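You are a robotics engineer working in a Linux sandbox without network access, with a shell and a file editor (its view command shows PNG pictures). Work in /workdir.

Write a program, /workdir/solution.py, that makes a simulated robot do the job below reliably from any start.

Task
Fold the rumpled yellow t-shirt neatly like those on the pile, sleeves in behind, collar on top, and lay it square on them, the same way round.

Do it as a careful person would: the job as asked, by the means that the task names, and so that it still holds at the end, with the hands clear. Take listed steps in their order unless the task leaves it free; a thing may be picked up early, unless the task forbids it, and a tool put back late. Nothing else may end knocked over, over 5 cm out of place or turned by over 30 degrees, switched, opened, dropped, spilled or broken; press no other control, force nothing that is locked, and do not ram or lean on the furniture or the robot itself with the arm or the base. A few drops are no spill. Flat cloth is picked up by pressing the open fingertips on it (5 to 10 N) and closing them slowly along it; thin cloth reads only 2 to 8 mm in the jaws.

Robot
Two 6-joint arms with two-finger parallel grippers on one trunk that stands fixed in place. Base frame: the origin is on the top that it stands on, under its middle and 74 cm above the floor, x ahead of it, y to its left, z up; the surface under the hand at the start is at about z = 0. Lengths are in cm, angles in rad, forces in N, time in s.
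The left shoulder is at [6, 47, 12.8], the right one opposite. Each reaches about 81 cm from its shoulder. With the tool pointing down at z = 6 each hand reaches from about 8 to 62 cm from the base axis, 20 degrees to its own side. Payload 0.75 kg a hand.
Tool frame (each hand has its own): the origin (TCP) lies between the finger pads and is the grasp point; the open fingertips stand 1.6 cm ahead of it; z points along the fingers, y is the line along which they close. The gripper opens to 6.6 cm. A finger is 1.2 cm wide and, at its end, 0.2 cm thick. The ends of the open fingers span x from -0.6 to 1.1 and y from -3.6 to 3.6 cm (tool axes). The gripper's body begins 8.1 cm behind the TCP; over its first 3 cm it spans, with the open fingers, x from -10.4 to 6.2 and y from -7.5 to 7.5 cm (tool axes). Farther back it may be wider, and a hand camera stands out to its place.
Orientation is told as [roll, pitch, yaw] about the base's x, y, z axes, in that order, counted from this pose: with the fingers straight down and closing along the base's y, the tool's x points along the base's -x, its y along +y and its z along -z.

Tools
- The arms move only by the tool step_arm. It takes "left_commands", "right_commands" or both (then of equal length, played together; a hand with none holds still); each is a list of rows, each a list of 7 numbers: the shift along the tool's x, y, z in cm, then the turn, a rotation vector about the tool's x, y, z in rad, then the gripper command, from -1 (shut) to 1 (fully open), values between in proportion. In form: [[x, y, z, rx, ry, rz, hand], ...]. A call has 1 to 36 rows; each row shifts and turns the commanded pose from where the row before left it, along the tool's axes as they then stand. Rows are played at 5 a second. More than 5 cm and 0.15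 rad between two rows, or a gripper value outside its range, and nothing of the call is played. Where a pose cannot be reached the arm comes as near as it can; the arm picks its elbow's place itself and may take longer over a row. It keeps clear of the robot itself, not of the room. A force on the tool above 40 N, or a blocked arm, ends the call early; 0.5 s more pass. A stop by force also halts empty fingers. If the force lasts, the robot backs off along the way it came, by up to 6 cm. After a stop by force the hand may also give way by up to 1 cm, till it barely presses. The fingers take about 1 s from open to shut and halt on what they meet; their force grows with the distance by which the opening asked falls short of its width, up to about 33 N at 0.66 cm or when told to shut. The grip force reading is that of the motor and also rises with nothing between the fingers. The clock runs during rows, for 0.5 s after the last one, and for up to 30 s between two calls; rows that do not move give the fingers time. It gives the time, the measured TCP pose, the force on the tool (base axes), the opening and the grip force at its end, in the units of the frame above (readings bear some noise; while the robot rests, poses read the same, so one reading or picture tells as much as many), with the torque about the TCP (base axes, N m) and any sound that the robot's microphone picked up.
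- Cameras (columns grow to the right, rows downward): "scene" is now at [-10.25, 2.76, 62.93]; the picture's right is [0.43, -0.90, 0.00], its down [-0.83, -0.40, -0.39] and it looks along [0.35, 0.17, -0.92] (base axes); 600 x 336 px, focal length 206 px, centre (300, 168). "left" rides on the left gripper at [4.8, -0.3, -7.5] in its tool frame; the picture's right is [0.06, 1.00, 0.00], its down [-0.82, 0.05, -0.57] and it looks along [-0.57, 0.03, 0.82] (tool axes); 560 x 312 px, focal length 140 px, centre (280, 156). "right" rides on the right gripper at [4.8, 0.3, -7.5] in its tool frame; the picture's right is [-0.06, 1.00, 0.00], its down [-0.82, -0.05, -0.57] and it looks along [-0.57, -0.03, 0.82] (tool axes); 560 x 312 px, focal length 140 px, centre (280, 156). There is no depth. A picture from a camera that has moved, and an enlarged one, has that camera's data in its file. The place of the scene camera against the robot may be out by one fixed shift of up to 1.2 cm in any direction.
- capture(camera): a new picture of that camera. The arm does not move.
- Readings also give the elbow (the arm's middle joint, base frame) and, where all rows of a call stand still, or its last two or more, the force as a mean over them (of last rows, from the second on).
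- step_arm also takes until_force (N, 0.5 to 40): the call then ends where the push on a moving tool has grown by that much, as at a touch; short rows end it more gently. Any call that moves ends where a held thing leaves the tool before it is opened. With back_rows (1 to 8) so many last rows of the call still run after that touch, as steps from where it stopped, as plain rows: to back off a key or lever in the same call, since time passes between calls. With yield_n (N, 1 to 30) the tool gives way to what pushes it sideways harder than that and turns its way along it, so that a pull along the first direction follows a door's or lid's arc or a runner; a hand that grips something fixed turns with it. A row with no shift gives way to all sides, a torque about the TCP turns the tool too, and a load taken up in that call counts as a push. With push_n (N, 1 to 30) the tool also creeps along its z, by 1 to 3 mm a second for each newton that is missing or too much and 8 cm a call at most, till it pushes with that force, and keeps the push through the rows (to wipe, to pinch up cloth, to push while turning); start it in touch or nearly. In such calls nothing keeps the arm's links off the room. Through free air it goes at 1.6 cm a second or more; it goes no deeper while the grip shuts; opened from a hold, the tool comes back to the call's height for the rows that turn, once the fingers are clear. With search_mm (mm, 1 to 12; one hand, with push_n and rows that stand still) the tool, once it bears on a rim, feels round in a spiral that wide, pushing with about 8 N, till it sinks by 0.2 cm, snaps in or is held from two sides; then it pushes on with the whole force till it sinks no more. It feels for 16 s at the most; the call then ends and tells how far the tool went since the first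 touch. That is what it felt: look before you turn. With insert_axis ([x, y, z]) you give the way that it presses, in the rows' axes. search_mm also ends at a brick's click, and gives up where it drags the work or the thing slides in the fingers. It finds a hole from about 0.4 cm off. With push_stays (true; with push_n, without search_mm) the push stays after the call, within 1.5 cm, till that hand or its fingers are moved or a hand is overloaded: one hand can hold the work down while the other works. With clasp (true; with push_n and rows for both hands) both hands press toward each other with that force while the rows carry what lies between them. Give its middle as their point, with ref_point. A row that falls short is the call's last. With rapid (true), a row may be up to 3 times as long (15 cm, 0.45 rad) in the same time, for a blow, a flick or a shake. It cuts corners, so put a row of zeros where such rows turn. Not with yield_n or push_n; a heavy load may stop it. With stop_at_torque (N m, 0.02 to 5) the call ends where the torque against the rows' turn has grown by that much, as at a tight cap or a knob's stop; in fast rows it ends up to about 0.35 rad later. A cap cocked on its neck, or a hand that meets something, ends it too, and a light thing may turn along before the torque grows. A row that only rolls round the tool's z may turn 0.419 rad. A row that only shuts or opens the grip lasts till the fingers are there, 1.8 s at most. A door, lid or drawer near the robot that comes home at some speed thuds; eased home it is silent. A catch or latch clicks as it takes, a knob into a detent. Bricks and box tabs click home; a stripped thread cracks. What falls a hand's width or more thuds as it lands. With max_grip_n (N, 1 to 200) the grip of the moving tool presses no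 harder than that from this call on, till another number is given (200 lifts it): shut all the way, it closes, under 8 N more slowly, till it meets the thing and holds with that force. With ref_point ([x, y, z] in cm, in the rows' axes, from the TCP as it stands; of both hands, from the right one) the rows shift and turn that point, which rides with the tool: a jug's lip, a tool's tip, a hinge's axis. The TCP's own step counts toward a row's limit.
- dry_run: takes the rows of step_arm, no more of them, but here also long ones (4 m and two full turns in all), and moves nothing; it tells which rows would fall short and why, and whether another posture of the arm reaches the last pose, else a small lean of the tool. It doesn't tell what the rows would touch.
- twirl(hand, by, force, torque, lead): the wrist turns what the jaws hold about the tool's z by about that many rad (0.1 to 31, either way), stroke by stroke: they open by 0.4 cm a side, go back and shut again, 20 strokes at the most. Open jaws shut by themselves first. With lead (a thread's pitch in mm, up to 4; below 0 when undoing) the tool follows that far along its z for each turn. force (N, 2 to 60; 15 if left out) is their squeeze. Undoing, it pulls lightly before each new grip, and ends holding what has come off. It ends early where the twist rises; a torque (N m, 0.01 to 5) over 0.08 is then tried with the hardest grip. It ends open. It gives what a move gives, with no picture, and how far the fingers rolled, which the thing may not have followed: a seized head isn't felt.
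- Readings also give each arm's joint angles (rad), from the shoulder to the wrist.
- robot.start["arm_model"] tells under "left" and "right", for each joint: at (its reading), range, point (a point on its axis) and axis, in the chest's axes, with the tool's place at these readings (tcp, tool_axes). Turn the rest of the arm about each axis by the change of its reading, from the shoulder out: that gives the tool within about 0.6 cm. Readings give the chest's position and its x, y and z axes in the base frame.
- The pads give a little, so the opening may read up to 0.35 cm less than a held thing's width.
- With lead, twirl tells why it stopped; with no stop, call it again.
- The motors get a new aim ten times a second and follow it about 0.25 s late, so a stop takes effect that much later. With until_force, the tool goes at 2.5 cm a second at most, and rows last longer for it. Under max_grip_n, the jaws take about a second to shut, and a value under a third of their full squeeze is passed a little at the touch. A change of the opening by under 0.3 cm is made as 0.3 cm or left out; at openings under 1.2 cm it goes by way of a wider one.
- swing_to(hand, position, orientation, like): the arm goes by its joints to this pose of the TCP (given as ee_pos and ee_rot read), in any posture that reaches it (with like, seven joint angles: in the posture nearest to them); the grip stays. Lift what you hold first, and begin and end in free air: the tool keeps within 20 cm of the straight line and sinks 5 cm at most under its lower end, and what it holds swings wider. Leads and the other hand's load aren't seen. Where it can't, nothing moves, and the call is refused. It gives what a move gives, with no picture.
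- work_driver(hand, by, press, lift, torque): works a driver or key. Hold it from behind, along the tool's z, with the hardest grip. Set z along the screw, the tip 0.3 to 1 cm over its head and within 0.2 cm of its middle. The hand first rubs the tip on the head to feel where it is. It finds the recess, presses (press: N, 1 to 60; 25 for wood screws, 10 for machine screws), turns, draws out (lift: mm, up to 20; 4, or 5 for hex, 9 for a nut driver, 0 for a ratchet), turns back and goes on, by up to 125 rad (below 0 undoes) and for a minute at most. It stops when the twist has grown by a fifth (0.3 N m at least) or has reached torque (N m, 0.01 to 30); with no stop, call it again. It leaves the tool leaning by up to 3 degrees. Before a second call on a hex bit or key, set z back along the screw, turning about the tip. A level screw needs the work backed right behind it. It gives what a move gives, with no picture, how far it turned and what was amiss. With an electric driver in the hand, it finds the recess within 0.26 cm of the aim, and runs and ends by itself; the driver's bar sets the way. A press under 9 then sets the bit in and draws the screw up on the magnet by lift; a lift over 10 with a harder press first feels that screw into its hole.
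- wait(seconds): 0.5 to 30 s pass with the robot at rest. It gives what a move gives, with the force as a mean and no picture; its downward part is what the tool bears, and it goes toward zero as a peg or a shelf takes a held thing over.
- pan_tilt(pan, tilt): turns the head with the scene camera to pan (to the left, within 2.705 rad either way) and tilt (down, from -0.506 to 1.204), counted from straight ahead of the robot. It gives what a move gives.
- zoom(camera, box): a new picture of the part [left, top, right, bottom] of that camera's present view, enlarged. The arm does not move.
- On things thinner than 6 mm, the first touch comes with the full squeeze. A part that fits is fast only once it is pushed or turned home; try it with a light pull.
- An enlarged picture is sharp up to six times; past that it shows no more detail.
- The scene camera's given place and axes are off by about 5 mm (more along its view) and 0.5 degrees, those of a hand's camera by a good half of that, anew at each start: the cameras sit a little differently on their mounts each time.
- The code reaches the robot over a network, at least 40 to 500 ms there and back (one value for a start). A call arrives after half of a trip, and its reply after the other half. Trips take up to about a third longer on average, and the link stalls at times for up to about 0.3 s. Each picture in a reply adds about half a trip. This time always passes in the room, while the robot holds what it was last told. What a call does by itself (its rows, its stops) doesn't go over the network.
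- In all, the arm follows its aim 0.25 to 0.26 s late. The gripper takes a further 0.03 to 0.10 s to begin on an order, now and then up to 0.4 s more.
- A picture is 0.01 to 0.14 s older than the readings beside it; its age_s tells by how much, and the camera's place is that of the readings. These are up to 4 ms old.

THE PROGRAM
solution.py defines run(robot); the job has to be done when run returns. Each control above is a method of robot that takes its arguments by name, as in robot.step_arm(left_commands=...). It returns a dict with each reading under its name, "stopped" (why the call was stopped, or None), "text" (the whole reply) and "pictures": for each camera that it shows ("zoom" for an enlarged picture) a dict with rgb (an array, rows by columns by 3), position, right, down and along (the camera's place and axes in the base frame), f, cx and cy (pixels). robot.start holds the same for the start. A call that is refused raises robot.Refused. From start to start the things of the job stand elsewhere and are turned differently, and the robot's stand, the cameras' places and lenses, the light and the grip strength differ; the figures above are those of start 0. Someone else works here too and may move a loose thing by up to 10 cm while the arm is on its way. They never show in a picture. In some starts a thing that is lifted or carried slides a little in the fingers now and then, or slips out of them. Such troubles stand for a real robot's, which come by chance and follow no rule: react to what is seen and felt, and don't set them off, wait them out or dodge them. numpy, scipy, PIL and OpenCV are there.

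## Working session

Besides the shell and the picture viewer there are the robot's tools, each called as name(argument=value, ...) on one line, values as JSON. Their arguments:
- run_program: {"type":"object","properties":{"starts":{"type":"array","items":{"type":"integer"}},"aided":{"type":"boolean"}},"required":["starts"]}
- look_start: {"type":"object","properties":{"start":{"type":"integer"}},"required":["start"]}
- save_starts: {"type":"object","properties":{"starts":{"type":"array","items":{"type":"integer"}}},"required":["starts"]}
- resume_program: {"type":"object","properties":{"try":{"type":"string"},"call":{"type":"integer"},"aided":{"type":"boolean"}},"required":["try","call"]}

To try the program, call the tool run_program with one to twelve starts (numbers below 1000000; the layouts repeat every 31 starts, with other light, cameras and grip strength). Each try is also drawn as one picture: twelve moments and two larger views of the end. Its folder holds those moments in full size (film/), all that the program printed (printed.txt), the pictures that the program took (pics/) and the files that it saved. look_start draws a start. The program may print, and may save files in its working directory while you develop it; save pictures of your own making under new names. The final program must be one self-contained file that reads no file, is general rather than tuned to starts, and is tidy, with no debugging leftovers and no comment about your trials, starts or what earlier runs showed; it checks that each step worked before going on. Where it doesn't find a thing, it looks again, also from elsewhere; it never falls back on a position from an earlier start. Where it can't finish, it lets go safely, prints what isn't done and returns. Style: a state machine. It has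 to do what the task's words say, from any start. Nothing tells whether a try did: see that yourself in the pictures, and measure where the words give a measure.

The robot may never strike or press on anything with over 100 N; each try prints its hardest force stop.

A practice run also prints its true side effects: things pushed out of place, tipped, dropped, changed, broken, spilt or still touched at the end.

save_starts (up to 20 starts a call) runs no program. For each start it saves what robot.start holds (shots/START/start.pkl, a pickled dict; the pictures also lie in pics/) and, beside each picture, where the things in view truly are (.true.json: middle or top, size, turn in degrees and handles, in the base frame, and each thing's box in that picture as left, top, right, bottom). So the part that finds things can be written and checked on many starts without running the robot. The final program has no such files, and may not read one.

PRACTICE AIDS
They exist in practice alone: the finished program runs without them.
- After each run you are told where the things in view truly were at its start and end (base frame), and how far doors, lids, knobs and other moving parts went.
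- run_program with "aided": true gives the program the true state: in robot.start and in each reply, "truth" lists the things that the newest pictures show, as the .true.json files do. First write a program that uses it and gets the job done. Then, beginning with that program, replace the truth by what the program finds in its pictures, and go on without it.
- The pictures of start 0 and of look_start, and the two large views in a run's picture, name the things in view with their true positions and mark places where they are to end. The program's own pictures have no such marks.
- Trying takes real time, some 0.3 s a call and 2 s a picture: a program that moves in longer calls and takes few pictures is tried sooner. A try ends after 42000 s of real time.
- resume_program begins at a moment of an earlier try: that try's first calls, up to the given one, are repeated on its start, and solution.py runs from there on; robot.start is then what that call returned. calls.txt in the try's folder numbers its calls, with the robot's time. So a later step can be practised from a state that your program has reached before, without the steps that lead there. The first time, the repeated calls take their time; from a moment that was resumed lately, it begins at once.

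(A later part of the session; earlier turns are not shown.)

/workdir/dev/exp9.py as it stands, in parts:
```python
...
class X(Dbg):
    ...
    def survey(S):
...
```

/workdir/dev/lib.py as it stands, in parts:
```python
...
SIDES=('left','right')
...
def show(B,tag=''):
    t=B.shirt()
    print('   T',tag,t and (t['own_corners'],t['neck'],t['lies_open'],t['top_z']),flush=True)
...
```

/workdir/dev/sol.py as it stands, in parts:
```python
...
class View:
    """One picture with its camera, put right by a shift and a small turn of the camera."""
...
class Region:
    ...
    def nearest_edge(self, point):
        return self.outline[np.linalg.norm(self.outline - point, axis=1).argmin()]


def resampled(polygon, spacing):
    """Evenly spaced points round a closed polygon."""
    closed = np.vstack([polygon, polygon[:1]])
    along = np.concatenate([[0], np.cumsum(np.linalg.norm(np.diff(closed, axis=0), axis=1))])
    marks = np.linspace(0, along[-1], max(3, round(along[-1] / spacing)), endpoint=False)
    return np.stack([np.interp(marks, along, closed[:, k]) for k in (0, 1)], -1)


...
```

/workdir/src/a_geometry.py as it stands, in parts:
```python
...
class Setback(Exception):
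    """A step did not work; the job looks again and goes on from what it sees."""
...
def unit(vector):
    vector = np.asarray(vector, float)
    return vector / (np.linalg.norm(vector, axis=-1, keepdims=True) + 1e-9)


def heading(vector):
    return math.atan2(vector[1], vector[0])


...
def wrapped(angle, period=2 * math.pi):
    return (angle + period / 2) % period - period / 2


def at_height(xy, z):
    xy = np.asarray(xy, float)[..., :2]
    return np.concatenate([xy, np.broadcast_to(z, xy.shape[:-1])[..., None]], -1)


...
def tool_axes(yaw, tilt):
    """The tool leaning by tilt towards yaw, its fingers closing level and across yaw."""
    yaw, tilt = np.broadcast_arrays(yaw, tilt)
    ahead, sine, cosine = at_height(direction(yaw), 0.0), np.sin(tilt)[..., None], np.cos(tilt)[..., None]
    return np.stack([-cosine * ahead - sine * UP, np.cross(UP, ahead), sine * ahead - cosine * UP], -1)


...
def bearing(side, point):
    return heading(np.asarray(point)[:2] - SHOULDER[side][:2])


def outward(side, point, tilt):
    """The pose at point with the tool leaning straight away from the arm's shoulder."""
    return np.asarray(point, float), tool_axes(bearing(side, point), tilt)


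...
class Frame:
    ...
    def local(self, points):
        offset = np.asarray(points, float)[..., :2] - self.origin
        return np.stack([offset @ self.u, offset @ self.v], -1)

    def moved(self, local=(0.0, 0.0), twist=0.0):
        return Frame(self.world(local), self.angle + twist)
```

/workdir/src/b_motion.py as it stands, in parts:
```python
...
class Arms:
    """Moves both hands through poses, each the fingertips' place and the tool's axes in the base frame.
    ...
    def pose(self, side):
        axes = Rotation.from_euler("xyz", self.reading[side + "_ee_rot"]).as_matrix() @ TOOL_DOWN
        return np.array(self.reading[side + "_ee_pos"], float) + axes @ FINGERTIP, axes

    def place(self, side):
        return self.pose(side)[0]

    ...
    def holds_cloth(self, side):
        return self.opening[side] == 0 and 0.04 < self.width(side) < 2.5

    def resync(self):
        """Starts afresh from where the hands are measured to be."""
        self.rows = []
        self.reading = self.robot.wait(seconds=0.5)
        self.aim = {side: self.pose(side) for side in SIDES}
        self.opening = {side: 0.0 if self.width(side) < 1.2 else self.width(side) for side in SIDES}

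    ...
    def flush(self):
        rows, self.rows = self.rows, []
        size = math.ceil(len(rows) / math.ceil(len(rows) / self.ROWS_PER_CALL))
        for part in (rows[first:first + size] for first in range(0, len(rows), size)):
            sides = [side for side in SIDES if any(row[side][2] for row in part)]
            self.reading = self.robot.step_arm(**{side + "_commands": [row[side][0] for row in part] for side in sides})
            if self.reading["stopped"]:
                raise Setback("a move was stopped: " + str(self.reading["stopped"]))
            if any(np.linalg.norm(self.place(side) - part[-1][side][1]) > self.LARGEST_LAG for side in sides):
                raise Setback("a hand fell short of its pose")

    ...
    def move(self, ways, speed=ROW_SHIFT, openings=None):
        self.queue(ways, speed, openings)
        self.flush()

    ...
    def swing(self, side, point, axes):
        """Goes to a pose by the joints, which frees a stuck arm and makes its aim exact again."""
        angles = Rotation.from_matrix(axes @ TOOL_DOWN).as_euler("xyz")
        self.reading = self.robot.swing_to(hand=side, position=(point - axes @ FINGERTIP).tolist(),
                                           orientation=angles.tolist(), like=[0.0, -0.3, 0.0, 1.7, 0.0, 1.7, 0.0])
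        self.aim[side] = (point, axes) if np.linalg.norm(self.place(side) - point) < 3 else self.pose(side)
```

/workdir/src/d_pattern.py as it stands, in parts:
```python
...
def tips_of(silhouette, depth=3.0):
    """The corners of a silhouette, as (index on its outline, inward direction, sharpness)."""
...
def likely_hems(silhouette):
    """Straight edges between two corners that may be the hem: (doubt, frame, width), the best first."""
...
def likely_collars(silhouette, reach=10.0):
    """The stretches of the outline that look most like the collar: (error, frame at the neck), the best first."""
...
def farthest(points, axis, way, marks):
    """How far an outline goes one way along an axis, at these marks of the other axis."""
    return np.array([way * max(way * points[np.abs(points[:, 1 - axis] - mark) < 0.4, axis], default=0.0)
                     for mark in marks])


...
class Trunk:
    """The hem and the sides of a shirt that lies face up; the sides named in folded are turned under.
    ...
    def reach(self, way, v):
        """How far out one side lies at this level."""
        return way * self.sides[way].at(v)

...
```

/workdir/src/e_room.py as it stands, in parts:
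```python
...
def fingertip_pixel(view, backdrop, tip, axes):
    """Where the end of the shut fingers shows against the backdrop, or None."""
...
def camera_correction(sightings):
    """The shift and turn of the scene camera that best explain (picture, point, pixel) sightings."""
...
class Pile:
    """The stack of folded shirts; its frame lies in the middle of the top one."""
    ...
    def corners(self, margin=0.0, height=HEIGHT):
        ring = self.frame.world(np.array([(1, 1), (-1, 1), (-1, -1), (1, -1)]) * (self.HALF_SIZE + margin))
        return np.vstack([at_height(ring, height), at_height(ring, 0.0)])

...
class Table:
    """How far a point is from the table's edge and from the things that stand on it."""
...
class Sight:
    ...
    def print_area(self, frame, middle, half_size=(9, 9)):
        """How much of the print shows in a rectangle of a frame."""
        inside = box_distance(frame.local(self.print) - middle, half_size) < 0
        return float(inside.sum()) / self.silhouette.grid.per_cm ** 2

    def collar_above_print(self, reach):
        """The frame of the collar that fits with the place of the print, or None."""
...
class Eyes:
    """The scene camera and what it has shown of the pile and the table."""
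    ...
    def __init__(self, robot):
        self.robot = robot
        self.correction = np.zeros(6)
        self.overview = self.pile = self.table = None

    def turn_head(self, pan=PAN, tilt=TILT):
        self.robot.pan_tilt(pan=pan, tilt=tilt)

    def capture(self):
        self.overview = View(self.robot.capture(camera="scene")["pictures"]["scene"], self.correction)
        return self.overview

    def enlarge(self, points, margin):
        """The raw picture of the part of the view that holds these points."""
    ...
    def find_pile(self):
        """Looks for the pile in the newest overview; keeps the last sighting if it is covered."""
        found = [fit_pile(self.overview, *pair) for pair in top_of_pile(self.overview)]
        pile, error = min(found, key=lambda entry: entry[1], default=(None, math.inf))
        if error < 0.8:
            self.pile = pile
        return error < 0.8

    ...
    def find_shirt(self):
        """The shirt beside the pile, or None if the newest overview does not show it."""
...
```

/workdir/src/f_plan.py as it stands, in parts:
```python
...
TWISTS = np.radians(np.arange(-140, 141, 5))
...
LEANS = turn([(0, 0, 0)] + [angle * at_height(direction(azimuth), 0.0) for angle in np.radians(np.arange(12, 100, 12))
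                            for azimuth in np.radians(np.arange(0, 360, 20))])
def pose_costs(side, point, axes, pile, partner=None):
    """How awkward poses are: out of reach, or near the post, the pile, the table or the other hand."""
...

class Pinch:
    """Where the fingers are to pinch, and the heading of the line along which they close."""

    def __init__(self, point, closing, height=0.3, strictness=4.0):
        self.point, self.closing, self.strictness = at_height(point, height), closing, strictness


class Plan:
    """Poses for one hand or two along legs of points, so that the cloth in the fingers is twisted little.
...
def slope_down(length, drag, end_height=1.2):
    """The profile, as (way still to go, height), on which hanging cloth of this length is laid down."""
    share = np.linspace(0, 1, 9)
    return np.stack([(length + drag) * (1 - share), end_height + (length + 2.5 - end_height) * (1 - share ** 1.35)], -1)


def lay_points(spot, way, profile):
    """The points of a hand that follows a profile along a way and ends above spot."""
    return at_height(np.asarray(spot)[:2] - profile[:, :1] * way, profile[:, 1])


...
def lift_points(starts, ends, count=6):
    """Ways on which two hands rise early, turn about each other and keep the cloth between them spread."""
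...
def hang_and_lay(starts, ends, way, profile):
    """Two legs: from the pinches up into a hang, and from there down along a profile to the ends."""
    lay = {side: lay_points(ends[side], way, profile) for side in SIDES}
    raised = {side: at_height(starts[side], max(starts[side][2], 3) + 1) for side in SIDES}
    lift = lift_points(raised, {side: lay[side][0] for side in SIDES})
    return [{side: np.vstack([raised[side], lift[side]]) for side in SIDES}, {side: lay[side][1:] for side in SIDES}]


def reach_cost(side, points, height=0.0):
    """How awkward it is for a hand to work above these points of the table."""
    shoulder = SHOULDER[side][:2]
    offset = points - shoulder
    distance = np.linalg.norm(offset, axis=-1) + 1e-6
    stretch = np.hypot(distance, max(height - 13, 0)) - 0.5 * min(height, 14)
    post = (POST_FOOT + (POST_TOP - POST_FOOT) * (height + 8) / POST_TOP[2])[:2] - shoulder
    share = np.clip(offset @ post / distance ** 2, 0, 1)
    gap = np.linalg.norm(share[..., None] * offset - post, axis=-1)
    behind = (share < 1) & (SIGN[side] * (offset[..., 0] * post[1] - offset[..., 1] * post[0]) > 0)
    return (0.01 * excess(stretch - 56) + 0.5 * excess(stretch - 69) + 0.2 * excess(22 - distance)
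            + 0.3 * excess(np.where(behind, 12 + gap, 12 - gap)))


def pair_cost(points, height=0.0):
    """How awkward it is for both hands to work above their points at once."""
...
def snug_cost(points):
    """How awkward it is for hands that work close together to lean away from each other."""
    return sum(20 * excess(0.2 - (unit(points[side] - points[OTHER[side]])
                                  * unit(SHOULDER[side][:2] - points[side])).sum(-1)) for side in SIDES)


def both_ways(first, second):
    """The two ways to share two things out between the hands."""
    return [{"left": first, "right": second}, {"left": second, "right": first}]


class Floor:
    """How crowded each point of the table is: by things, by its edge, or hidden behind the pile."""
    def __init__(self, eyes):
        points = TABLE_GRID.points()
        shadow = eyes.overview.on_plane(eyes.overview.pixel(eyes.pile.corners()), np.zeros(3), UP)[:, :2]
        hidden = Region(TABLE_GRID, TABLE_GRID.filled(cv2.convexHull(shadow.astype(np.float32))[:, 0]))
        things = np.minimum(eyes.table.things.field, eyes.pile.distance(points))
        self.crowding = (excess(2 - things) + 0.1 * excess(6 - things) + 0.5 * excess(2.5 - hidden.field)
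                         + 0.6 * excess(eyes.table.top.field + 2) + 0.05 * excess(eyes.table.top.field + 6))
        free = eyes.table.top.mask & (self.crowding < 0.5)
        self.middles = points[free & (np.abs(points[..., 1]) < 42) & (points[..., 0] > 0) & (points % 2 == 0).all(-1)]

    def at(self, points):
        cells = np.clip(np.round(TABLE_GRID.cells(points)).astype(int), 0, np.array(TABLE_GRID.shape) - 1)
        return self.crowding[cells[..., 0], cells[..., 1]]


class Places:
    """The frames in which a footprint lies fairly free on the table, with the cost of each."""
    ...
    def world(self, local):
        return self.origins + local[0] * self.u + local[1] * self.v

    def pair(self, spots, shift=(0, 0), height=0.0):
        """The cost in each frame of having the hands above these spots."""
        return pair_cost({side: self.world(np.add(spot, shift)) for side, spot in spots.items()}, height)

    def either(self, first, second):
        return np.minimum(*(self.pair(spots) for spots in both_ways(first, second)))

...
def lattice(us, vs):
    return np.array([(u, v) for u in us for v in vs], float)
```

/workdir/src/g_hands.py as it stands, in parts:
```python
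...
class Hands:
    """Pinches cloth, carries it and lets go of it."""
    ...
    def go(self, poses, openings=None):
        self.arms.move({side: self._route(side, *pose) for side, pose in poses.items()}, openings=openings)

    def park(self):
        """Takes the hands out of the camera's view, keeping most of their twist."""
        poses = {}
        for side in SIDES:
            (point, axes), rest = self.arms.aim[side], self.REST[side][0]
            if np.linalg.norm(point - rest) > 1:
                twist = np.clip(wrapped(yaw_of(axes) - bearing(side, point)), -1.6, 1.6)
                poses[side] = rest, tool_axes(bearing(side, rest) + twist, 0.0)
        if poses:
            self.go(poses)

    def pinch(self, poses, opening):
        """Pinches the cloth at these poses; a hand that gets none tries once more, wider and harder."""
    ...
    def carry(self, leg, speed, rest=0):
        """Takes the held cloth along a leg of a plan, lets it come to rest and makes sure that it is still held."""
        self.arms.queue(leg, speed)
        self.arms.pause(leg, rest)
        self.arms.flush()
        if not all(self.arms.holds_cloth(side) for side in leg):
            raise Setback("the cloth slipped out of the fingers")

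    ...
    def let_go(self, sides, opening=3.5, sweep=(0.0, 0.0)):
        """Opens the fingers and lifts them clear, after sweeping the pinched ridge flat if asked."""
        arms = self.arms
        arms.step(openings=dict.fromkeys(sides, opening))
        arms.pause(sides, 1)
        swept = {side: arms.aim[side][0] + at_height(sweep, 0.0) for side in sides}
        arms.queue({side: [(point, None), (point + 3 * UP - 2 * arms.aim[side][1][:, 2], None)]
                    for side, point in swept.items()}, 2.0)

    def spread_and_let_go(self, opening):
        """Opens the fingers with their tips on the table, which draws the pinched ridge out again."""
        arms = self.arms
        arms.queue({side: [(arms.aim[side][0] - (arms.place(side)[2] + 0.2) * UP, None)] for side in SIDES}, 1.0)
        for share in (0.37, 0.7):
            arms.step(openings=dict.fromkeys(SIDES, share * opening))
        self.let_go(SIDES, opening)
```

```bash
cd /workdir; python - <<'E'
p='src/b_motion.py'; s=open(p).read()
s=s.replace('''        rows, self.rows = self.rows, []
        size = math.ceil(len(rows) / math.ceil(len(rows) / self.ROWS_PER_CALL))
        for part in (rows[first:first + size] for first in range(0, len(rows), size)):
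''','''        while self.rows:
            size = math.ceil(len(self.rows) / math.ceil(len(self.rows) / self.ROWS_PER_CALL))
            part, self.rows = self.rows[:size], self.rows[size:]
''')
open(p,'w').write(s)
p='src/g_hands.py'; s=open(p).read()
s=s.replace('''        if poses:
            self.go(poses)

    def pinch''','''        if poses:
            self.go(poses)

    def pinch''')
s=s.replace('''        """Opens the fingers and lifts them clear, after sweeping the pinched ridge flat if asked."""''','''        """Queues the opening and lifting of the fingers, which first sweep the pinched ridge flat if asked."""''')
open(p,'w').write(s)
p='src/f_plan.py'; s=open(p).read()
a=s.index('def reach_cost')
tail=s[a:]; s=s[:a].rstrip()+'\n'
open(p,'w').write(s)
open('src/h_survey.py','w').write('''

# ---------------------------------------------------------------- where to work

'''+tail+'''

# The folds, in the shirt's frame, and the ways of the hands as (way still to go, height).
CREASE = 9.45
TOP_PINCH, HEM_PINCH = -3.3, 2.0 - LENGTH
SHEET_SLOPE = slope_down(40, 6)
DIAGONAL_SLOPE = slope_down(30, 6, 1.5)
TRAIL_SLOPE = slope_down(51, 4, 6)
FIRST_FOLD_SLOPE = np.array([(41, 35.5), (35, 32), (29, 25.5), (23, 18.5), (16, 13), (10, 8.2), (5, 4.5), (0, 1.0)])
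SECOND_FOLD_RISE = np.array([(1, 5), (4, 10), (8, 14), (12, 15.3), (19, 15.3)])
SECOND_FOLD_SLOPE = np.array([(14, 11.8), (9.5, 8.2), (4.7, 4.4), (0, 1.0)])
HALF_FOLD_RISE = np.array([(1, 4), (5, 10), (10, 17), (14, 24)])


def fold_spots(way, top_hand):
    """The ends of a side's crease, shared out between the hands."""
    return {top_hand: np.array([way * CREASE, TOP_PINCH]), OTHER[top_hand]: np.array([way * CREASE, HEM_PINCH])}


class Survey:
    """The best places on this table for each step, with an eye to the steps that follow."""

    FLAT = np.vstack([resampled(OUTLINE, 5), lattice((-8, 0, 8), (-33, -22, -11))])

    def __init__(self, eyes):
        self.pile, self.floor = eyes.pile, Floor(eyes)
        self.edge_of = {side: -int(SIGN[side]) if self.pile.frame.v[0] > 0 else int(SIGN[side]) for side in SIDES}
        self.pile_side = "left" if self.pile.frame.origin[1] > 0 else "right"
        self.strips = {key: place for way in (1, -1) for key, place in self._strips(way).items()}

    def _strips(self, way):
        """Where to lay the shirt as its first side is folded: (way, hand at the collar) -> (cost, frame)."""
        places = Places(self.floor, np.vstack([
            self.FLAT[way * self.FLAT[:, 0] < 9], lattice([way * 10.5], np.linspace(-43, -2, 8)),
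            lattice([-way * 28], (-10, -17)), lattice([-way * 19], (-43, -32))]))
        second = [fold_spots(-way, side) for side in SIDES]
        later = np.minimum(*(places.pair(spots) + places.pair(spots, (way * 19, 0), 15) for spots in second))
        middle = {side: (7 * self.edge_of[side], -22) for side in SIDES}
        later += places.pair(middle) + places.pair(middle, (0, 14), 24)
        later += snug_cost({side: places.world(spot) for side, spot in middle.items()})
        later += 0.3 * wrapped(places.angles - self.pile.frame.angle) ** 2
        return {(way, side): places.best(later + places.lay(fold_spots(way, side), (way, 0), FIRST_FOLD_SLOPE))
                for side in SIDES}

    def sheet(self, spots, way):
        """Where to lay the whole shirt, held at these spots and drawn towards its collar (1) or hem (-1)."""
        places = Places(self.floor, np.vstack([self.FLAT, lattice((-12, 0, 12), [-47 if way > 0 else 5])]))
        later = np.min([cost + places.pair(fold_spots(*key)) for key, (cost, _) in self.strips.items()], 0)
        other_end = HEM_PINCH if way > 0 else TOP_PINCH
        later += 0.5 * places.either((-13, other_end), (13, other_end)) - later.min()
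        return places.best(later + places.lay(spots, (0, way), SHEET_SLOPE))

    def trail(self, side):
        """Where one hand draws the hanging shirt out, so that the other hand reaches its far end."""
        places = Places(self.floor, lattice((-8, 0, 8), np.arange(-50, 1, 6.25)))
        costs = sum(places.pair({side: (0, 0), OTHER[side]: (0, v)}) for v in (-48, -36))
        costs += reach_cost(side, places.world((0, -TRAIL_SLOPE[0, 0])), TRAIL_SLOPE[0, 1])
        return places.best(costs + 4 * (1 - np.cos(places.angles - SIGN[side] * math.pi / 4)))

    def diagonal(self, spots, first):
        """Where to lay the shirt out between two corners, of which the first hand holds one."""
        span = spots[first][0]
        places = Places(self.floor, lattice(np.linspace(-span, span, 7), (-30, -22, -15, -7, 0)))
        later = places.either((0.8 * span, -14), (-0.1 * span, -26))
        return places.best(later + places.lay(spots, (0, 1), DIAGONAL_SLOPE) + 1.5 * (1 - np.abs(places.v[:, 0])))


def onto_pile(pile, spots):
    """The hands' ways that comb the hanging halves over the pile's collar edge and end on these spots.

    Where the hands cannot get beyond that edge, they come in aslant and draw the shirt square at the end.
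    """
    options = []
    for slant, beyond in itertools.product((0, 0.1, -0.1, 0.2, -0.2, 0.3, -0.3), (7.0, 4.0, 1.5)):
        profile = np.array([(22 + beyond, 24), (22 + beyond, 22.5 - beyond / 2), (18, 17), (11, 10.8),
                            (5, 5), (2, 2.8), (0, 1.8)]) + (0, Pile.HEIGHT)
        pivot = min(spots.values(), key=lambda spot: slant * spot[0])
        frame = pile.frame.moved(pivot, slant).moved(-pivot)
        ways = {side: lay_points(frame.world(spot), -frame.v, profile) for side, spot in spots.items()}
        for side, spot in spots.items():
            ways[side][-1, :2] = pile.frame.world(spot)
        cost = sum(easiest_cost(side, ways[side][k], pile, ways[OTHER[side]][k]) for side in SIDES for k in (1, 2))
        options.append((cost + 15 * abs(slant) - 0.4 * beyond, ways))
    return min(options, key=lambda option: option[0])[1]
''')
p='src/f_plan.py'; s=open(p).read()
s=s.replace('''class Pinch:''','''def easiest_cost(side, point, pile, partner):
    return float(pose_costs(side, point, LEANS @ tool_axes(bearing(side, point) + TWISTS[::7, None], 0.0), pile, partner).min())


class Pinch:''')
open(p,'w').write(s)
E
cat > src/i_job.py <<'E'


# ---------------------------------------------------------------- the job

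class State(enum.Enum):
    CALIBRATE = "calibrate"
    ASSESS = "assess"
    SHAKE_OUT = "shake_out"
    LAY_BY_SHOULDERS = "lay_by_shoulders"
    LAY_BY_HEM = "lay_by_hem"
    FOLD_FIRST_SIDE = "fold_first_side"
    FOLD_SECOND_SIDE = "fold_second_side"
    LAY_ON_PILE = "lay_on_pile"
    CHECK_PILE = "check_pile"
    RECOVER = "recover"
    DONE = "done"
    GIVE_UP = "give_up"


class Job:
    """The state machine: each state is a method that returns the next one."""

    TIME_LIMIT, MOST_SETBACKS, WORST_PLAN = 600.0, 12, 80.0
    HEAD_POSES = ((Eyes.PAN, Eyes.TILT), (0.6, 1.15), (-0.6, 1.15), (0.0, 0.85))
    FOLD_OPENING, FOLD_MARGIN, STRETCH, SLACK = 3.2, 0.5, 1.4, 0.6
    RELEASE, SWEEP = 1.5, 3.0
    HALF_OPENING, HALF_INSET, HALF_DEPTH = 4.0, 2.0, 23.2

    def __init__(self, robot):
        self.robot = robot
        self.arms = Arms(robot)
        self.hands = Hands(self.arms)
        self.eyes = Eyes(robot)
        self.survey = self.sight = None
        self.collar = self.hem = self.trunk = self.laid_in = None
        self.folded, self.sides_to_fold = (), ()
        self.last_move = None
        self.shakes = self.lays = self.refolds = self.setbacks = 0

    def run(self):
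        state = State.CALIBRATE
        while state not in (State.DONE, State.GIVE_UP):
            try:
                state = getattr(self, state.value)()
            except (Setback, self.robot.Refused) as setback:
                print(f"{state.value}: {setback}")
                self.setbacks += 1
                state = State.RECOVER if self.setbacks <= self.MOST_SETBACKS else State.GIVE_UP
        getattr(self, state.value)()

    # ---- looking

    def calibrate(self):
        """Finds how the scene camera sits by looking at the shut fingertips."""
        eyes, sightings = self.eyes, []
        eyes.turn_head()
        self.hands.go(Hands.REST, dict.fromkeys(SIDES, 0.0))
        backdrop = eyes.capture()
        for x, y, tilt in ((18, 28, 0.6), (45, 25, 0.1)):
            self.hands.go({side: outward(side, (x, y * SIGN[side], 11), tilt) for side in SIDES})
            for side in SIDES:
                tip, axes = self.arms.pose(side)
                picture = eyes.enlarge(tip, 7)
                pixel = fingertip_pixel(View(picture), backdrop, tip, axes)
                if pixel is not None:
                    sightings.append((picture, tip, pixel))
        if len(sightings) > 1:
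            eyes.correction = camera_correction(sightings)[0]
        eyes.calibrated = True
        return State.ASSESS

    def look(self):
        """Finds the pile, the table and the shirt, turning the head elsewhere for what does not show."""
        eyes = self.eyes
        self.hands.park()
        self.sight = None
        for index, head in enumerate(self.HEAD_POSES):
            if index:
                eyes.turn_head(*head)
            eyes.capture()
            eyes.find_pile()
            if eyes.pile is not None:
                if index == 0 or self.survey is None:
                    eyes.table = Table(eyes.overview)
                    self.survey = Survey(eyes)
                self.sight = eyes.find_shirt()
            if self.sight is not None:
                break
        if index:
            eyes.turn_head()
            eyes.capture()
        if eyes.pile is None:
            raise Setback("the pile is nowhere to be seen")

    def assess(self):
        """Looks at how the shirt lies and chooses the next move."""
        self.look()
        if self.sight is None:
            raise Setback("the shirt is nowhere to be seen")
        state = self._judge_folds() if self.folded else None
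        if state is None:
            self.folded = ()
            state = self._judge_spread()
        late = self.arms.reading["time"] > self.TIME_LIMIT
        return State.GIVE_UP if late and state not in (State.FOLD_SECOND_SIDE, State.LAY_ON_PILE) else state

    def _judge_spread(self):
        sight, silhouette = self.sight, self.sight.silhouette
        collar = sight.collar_above_print(10)
        if collar is not None:
            self.trunk = trunk = Trunk(silhouette, collar)
            ease = 1 + 0.4 * max(self.lays - 2, 0)
            rough = max(edge.roughness for edge in (trunk.hem, *trunk.sides.values()))
            if max((LENGTH - trunk.length) / 2.4, (2 * HALF_WIDTH - trunk.width(-31)) / 4.2, rough / 0.8) < ease:
                self.sides_to_fold = (1, -1)
                return State.FOLD_FIRST_SIDE
        error, self.collar = likely_collars(silhouette)[0]
        collar_shows = error < 0.28 and silhouette.area > 550
        hems = likely_hems(silhouette)
        if self.last_move in (State.LAY_BY_SHOULDERS, State.LAY_BY_HEM):
            expected = self.laid_in.world((0, -LENGTH))
            hems = [(doubt - 5 * (np.linalg.norm(frame.origin - expected) < 9), frame, width) for doubt, frame, width in hems]
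        self.hem = min(hems, key=lambda hem: hem[0], default=None)
        hem_shows = self.hem is not None and self.hem[0] < 3.5
        if self.lays < 5 and hem_shows and not (collar_shows and self.last_move is State.LAY_BY_HEM):
            return State.LAY_BY_HEM
        return State.LAY_BY_SHOULDERS if self.lays < 5 and collar_shows else State.SHAKE_OUT

    def _judge_folds(self):
        """The next move for a shirt that has been folded, or None if it has to be spread out again."""
        neck = self.sight.neck(self.laid_in.angle)
        if neck is None:
            return None
        self.trunk = trunk = Trunk(self.sight.silhouette, neck, self.folded)
        open_sides = [way for way in (1, -1) if way not in self.folded]
        if trunk.length < 40 or trunk.hem.roughness > 1.2 or any(
                trunk.sides[way].roughness > 0.9 or abs(trunk.sides[way].slope) > 0.16 for way in open_sides):
            return None
        faults = {way: max(abs(trunk.reach(way, -5) - CREASE) / 2.1, abs(trunk.sides[way].slope) / 0.085,
                           trunk.sides[way].bulge / 1.3) for way in self.folded}
        worst = max(faults.values())
        if not open_sides:
            worst = max(worst, abs(trunk.width(-10) - 2 * CREASE) / 2.1, (trunk.width(-40) - trunk.width(-5)) / 2.4,
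                        abs(trunk.reach(1, -5) - trunk.reach(-1, -5)) / 3.8)
        if worst < 1 + 0.2 * self.refolds:
            return State.FOLD_SECOND_SIDE if open_sides else State.LAY_ON_PILE
        self.refolds += 1
        self.sides_to_fold = open_sides or [min(faults, key=faults.get)]
        return State.FOLD_FIRST_SIDE

    # ---- spreading the shirt out

    def _cheapest(self, options):
        """The option, a tuple of a cost, a plan and more, that is least awkward in all."""
        best = min(options, key=lambda option: option[0] + option[1].cost)
        if best[1].cost > self.WORST_PLAN:
            raise Setback("the hands cannot work there")
        return best[1:]

    def shake_out(self):
        """Hangs the shirt from a corner, takes its lowest corner too and lays it out between the two."""
        self.last_move, self.lays = State.SHAKE_OUT, 0
        self.shakes += 1
        first, trail = self._draw_trail()
        self.eyes.capture()
        sight = self.eyes.find_shirt()
        if sight is None:
            raise Setback("the trailing shirt does not show")
        cloth = sight.silhouette.grid.points()[sight.silhouette.mask]
        tip = cloth[trail.local(cloth)[:, 1].argmin()]
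        inwards = unit(cloth[np.linalg.norm(cloth - tip, axis=1) < 4].mean(0) - tip)
        pinch = Pinch(tip + 2.0 * inwards, heading(inwards) + QUARTER, strictness=1)
        span = min(np.linalg.norm(self.arms.place(first) - pinch.point) + 4, 51)
        second, options = OTHER[first], []
        for way in (1, -1):
            spots = {first: (way * span / 2, 0), second: (-way * span / 2, 0)}
            cost, frame = self.survey.diagonal(spots, first)
            legs = hang_and_lay({first: self.arms.aim[first][0], second: pinch.point},
                                {side: frame.world(spot) for side, spot in spots.items()}, frame.v, DIAGONAL_SLOPE)
            options.append((cost + 8 * (way < 0), Plan(self.eyes.pile, {first: self.arms.aim[first], second: pinch}, legs, 0.3)))
        plan, = self._cheapest(options)
        self.hands.pinch({second: plan.starts[second]}, 3.2)
        self.hands.carry(plan.legs[0], 4.0, rest=3)
        self.hands.carry(plan.legs[1], 3.5)
        self.hands.let_go(SIDES)
        return State.ASSESS

    def _draw_trail(self):
        """Lifts the shirt by a corner that stands out and draws it over the table; tells the hand and where."""
        silhouette = self.sight.silhouette
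        tips = sorted(tips_of(silhouette), key=lambda tip: 0.1 * tip[2] - np.linalg.norm(silhouette.outline[tip[0]] - silhouette.centre))
        if not tips:
            raise Setback("no corner of the shirt shows")
        index, inwards, _ = tips[max(self.shakes - 2, 0) % min(3, len(tips))]
        pinch = Pinch(silhouette.outline[index] + 2.3 * inwards, heading(inwards) + QUARTER, 0.4, 0.7)
        options = []
        for side in SIDES:
            cost, frame = self.survey.trail(side)
            lay = lay_points(frame.origin, frame.v, TRAIL_SLOPE)
            lift = np.array([at_height(pinch.point, 14), at_height((3 * pinch.point + lay[0]) / 4, 38), lay[0]])
            plan = Plan(self.eyes.pile, {side: pinch}, [{side: lift}, {side: lay[1:]}], 0.1)
            options.append((cost + 4 * (side == self.survey.pile_side), plan, side, frame))
        plan, side, frame = self._cheapest(options)
        self.hands.pinch(plan.starts, 4.0)
        self.hands.carry(plan.legs[0], 4.5, rest=3)
        self.hands.carry(plan.legs[1], 4.0)
        return side, frame

    def lay_by_shoulders(self):
        """Hangs the shirt from its shoulders and lays it down face up."""
        self.last_move = State.LAY_BY_SHOULDERS
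        face_up = self.sight.print_area(self.collar, (0, -14), (8, 9)) > 2
        pinches, spots = [], []
        for way in (1, -1):
            seam, inwards = np.array([way * 12.5, -2.8]), unit([-way * 0.45, -1])
            edge = self.sight.silhouette.nearest_edge(self.collar.world(seam))
            edge = self.collar.local(edge) if np.linalg.norm(self.collar.local(edge) - seam) < 2 else seam
            pinches.append(Pinch(self.collar.world(edge + 1.3 * inwards),
                                 self.collar.angle - QUARTER + heading(inwards), strictness=2))
            spots.append((seam + 1.3 * inwards + (0.3 * way, 0)) * (1 if face_up else -1, 1))
        return self._lay_sheet(pinches, spots, 1, face_up)

    def lay_by_hem(self):
        """Hangs the shirt from the corners of its hem and lays it down face up."""
        self.last_move = State.LAY_BY_HEM
        _, frame, width = self.hem
        face_up = self.sight.print_area(frame, (0, LENGTH - PRINT_DEPTH)) > 10
        half = (np.clip(width, 29, 31) - 4.6) / 2 + 0.4
        pinches = [Pinch(frame.world((way * (width / 2 - 2.3), 1.7)), frame.angle, strictness=3) for way in (1, -1)]
        spots = [(way * half * (1 if face_up else -1), HEM_PINCH) for way in (1, -1)]
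        return self._lay_sheet(pinches, spots, -1, face_up)

    def _lay_sheet(self, pinches, spots, way, face_up):
        self.lays += 1
        options = []
        for starts, places in zip(both_ways(*pinches), both_ways(*spots)):
            points = {side: pinch.point for side, pinch in starts.items()}
            cost, frame = self.survey.sheet(places, way)
            cost += pair_cost({side: point[:2] for side, point in points.items()})
            legs = hang_and_lay(points, {side: frame.world(spot) for side, spot in places.items()}, way * frame.v, SHEET_SLOPE)
            options.append((cost, Plan(self.eyes.pile, starts, legs, 0.7), frame))
        plan, self.laid_in = self._cheapest(options)
        self.hands.pinch(plan.starts, 3.2)
        self.hands.carry(plan.legs[0], 4.0, rest=3)
        self.hands.carry(plan.legs[1], 3.5)
        if face_up:
            self.hands.spread_and_let_go(3.5)
        else:
            self.hands.let_go(SIDES, 3.2)
        return State.ASSESS

    # ---- folding

    def _crease_ends(self, way, top, hem):
        """Where to pinch a crease that lies so far out at the shoulder and at the hem, in the trunk's frame."""
        outline = self.trunk.frame.local(self.sight.silhouette.outline)
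        shoulder = np.clip(farthest(outline, 1, 1, [way * top])[0] - 2.0, TOP_PINCH - 1.5, TOP_PINCH + 0.8)
        return np.array([way * top, shoulder]), np.array([way * hem, self.trunk.hem.at(way * hem) + 2.0])

    def fold_first_side(self):
        """Hangs the shirt from the crease of one side and lays it down over that side and its sleeve."""
        trunk, options = self.trunk, []
        for (way, top_hand), (cost, frame) in self.survey.strips.items():
            if way not in self.sides_to_fold:
                continue
            if way in self.folded:
                top, hem = self._crease_ends(way, trunk.reach(way, -5) - 1.2, trunk.reach(way, -40) - 1.2)
            else:
                top, hem = self._crease_ends(way, CREASE + self.FOLD_MARGIN, CREASE + self.FOLD_MARGIN - 0.2)
            points = {top_hand: trunk.frame.world(top), OTHER[top_hand]: trunk.frame.world(hem)}
            spots = fold_spots(way, top_hand)
            spots[top_hand][1] += self.STRETCH / 2
            spots[OTHER[top_hand]][1] = spots[top_hand][1] - max(np.linalg.norm(top - hem), 36.5) - self.STRETCH
            pinches = {side: Pinch(point, trunk.frame.angle + QUARTER, strictness=8) for side, point in points.items()}
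            legs = hang_and_lay({side: pinch.point for side, pinch in pinches.items()},
                                {side: frame.world(spot) for side, spot in spots.items()}, way * frame.u, FIRST_FOLD_SLOPE)
            options.append((cost + pair_cost(points), Plan(self.eyes.pile, pinches, legs, 3.0), way, frame))
        plan, way, frame = self._cheapest(options)
        self.hands.pinch(plan.starts, self.FOLD_OPENING)
        self.last_move, self.folded, self.laid_in = State.FOLD_FIRST_SIDE, (way,), frame
        self.hands.carry(plan.legs[0], 3.5, rest=3)
        self.hands.lay(plan.legs[1], 2.8)
        self.hands.let_go(SIDES, self.RELEASE, self.SWEEP * way * frame.u)
        return State.ASSESS

    def fold_second_side(self):
        """Lifts the other crease just so far that its side swings under, and sets it down again."""
        trunk, first = self.trunk, self.folded[0]
        way, frame = -first, self.trunk.frame
        top = (3 * CREASE - trunk.reach(first, -5)) / 2
        hem = top - 0.3 + np.clip(trunk.reach(first, -5) - trunk.reach(first, -40), -2, 2)
        ends = self._crease_ends(way, top + self.FOLD_MARGIN, hem + self.FOLD_MARGIN)
        shifts = [np.array([-way * self.SLACK, end * 0.4 * self.STRETCH]) for end in (1, -1)]
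        options = []
        for spots, shift in zip(both_ways(*ends), both_ways(*shifts)):
            points = {side: frame.world(spot) for side, spot in spots.items()}
            pinches = {side: Pinch(point, frame.angle + QUARTER, strictness=8) for side, point in points.items()}
            legs = [{side: lay_points(frame.world(spots[side] + shift[side]), way * frame.u, profile) for side in SIDES}
                    for profile in (SECOND_FOLD_RISE, SECOND_FOLD_SLOPE)]
            options.append((pair_cost(points), Plan(self.eyes.pile, pinches, legs, 3.0)))
        plan, = self._cheapest(options)
        self.hands.pinch(plan.starts, self.FOLD_OPENING)
        self.last_move, self.folded, self.laid_in = State.FOLD_SECOND_SIDE, (first, way), frame
        self.hands.carry(plan.legs[0], 2.8, rest=2)
        self.hands.lay(plan.legs[1], 2.5)
        self.hands.let_go(SIDES, self.RELEASE, self.SWEEP * way * frame.u)
        return State.ASSESS

    def lay_on_pile(self):
        """Lifts the strip by its middle, so that it folds in half, and lays it on the pile with the collar on top."""
        trunk, frame, edge_of = self.trunk, self.trunk.frame, self.survey.edge_of
        level = trunk.top - self.HALF_DEPTH
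        spots = {side: np.array([way * (trunk.reach(way, level) - self.HALF_INSET), level]) for side, way in edge_of.items()}
        held = {side: spots[side] + (0.4 * way, 0) for side, way in edge_of.items()}
        middle = (trunk.reach(1, level) - trunk.reach(-1, level)) / 2
        ends = {side: np.array([held[side][0] - middle, 0.9 - Pile.HALF_SIZE[1]]) for side in SIDES}
        rise = {side: lay_points(frame.world(held[side]), -frame.v, HALF_FOLD_RISE) for side in SIDES}

        def legs_to_pile():
            lay = onto_pile(self.eyes.pile, ends)
            over = lift_points({side: rise[side][-1] for side in SIDES}, {side: lay[side][0] for side in SIDES})
            return [over, {side: lay[side][1:] for side in SIDES}]

        pinches = {side: Pinch(frame.world(spot), frame.angle, 0.5, 8) for side, spot in spots.items()}
        plan, = self._cheapest([(0, Plan(self.eyes.pile, pinches, [rise] + legs_to_pile(), 4.0))])
        self.hands.pinch(plan.starts, self.HALF_OPENING)
        self.last_move = State.LAY_ON_PILE
        self.hands.carry(plan.legs[0], 2.5)
        planned_for = self.eyes.pile
        self.eyes.capture()
        self.eyes.find_pile()
        if np.abs(self.eyes.pile.corners() - planned_for.corners()).max() > 2.5:
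            plan, = self._cheapest([(0, Plan(self.eyes.pile, dict(self.arms.aim), legs_to_pile(), 4.0))])
        else:
            self.eyes.pile = planned_for
        self.hands.carry(plan.legs[-2], 2.8, rest=3)
        self.hands.lay(plan.legs[-1], 2.2, exact=2)
        self.hands.let_go(SIDES, self.RELEASE + 0.5, -self.SWEEP * self.eyes.pile.frame.v)
        return State.CHECK_PILE

    def check_pile(self):
        self.hands.park()
        return State.DONE

    # ---- ending

    def _free_hands(self):
        """Sets down what hangs from the hands, opens them and takes them to their rest."""
        arms = self.arms
        arms.resync()
        holding = [side for side in SIDES if arms.holds_cloth(side) and arms.place(side)[2] > 17]
        spot = self.survey.floor.middle if self.survey is not None else None
        keeper = min(holding, key=lambda side: reach_cost(side, spot), default=None)
        for side in sorted(SIDES, key=lambda side: side == keeper):
            if side == keeper:
                self.hands.go({side: outward(side, at_height(spot, max(arms.place(side)[2], 30)), 0.5)})
                arms.move({side: [(at_height(spot, 9), None)]})
            self.hands.let_go([side])
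            arms.move({side: [(at_height(arms.aim[side][0], max(arms.aim[side][0][2], 18)), None)]})
            arms.swing(side, *Hands.REST[side])

    def recover(self):
        self._free_hands()
        return State.ASSESS if self.eyes.calibrated else State.CALIBRATE

    def done(self):
        print("The shirt lies folded on the pile.")

    def give_up(self):
        try:
            if any(self.arms.holds_cloth(side) for side in SIDES):
                self._free_hands()
        except (Setback, self.robot.Refused) as setback:
            print(f"The hands could not be cleared: {setback}")
        print("Not done: the shirt does not lie neatly folded on the pile.")


def run(robot):
    Job(robot).run()
E
python - <<'E'
p='/workdir/src/e_room.py'; s=open(p).read()
s=s.replace('''        self.correction = np.zeros(6)
''','''        self.correction, self.calibrated = np.zeros(6), False
''')
open(p,'w').write(s)
p='/workdir/src/h_survey.py'; s=open(p).read()
s=s.replace('''(points % 2 == 0).all(-1)]
''','''(points % 2 == 0).all(-1)]
        room = np.minimum(things, -eyes.table.top.field) - 0.3 * np.linalg.norm(points - (25, 0), axis=-1)
        self.middle = points.reshape(-1, 2)[room.argmax()]
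''')
open(p,'w').write(s)
E
sed -n 1,60p src/h_survey.py | head -5; cat dev/tipcal.py | head -5
```

```text
# ---------------------------------------------------------------- where to work

def reach_cost(side, points, height=0.0):
import sys; sys.path.insert(0,'/workdir/dev')
from lib import *; from mont import mont
def unproj(pic,uv,z):
    d=pic['along']+pic['right']*(uv[0]-pic['cx'])/pic['f']+pic['down']*(uv[1]-pic['cy'])/pic['f']
    return pic['position']+d*(z-pic['position'][2])/d[2]
```

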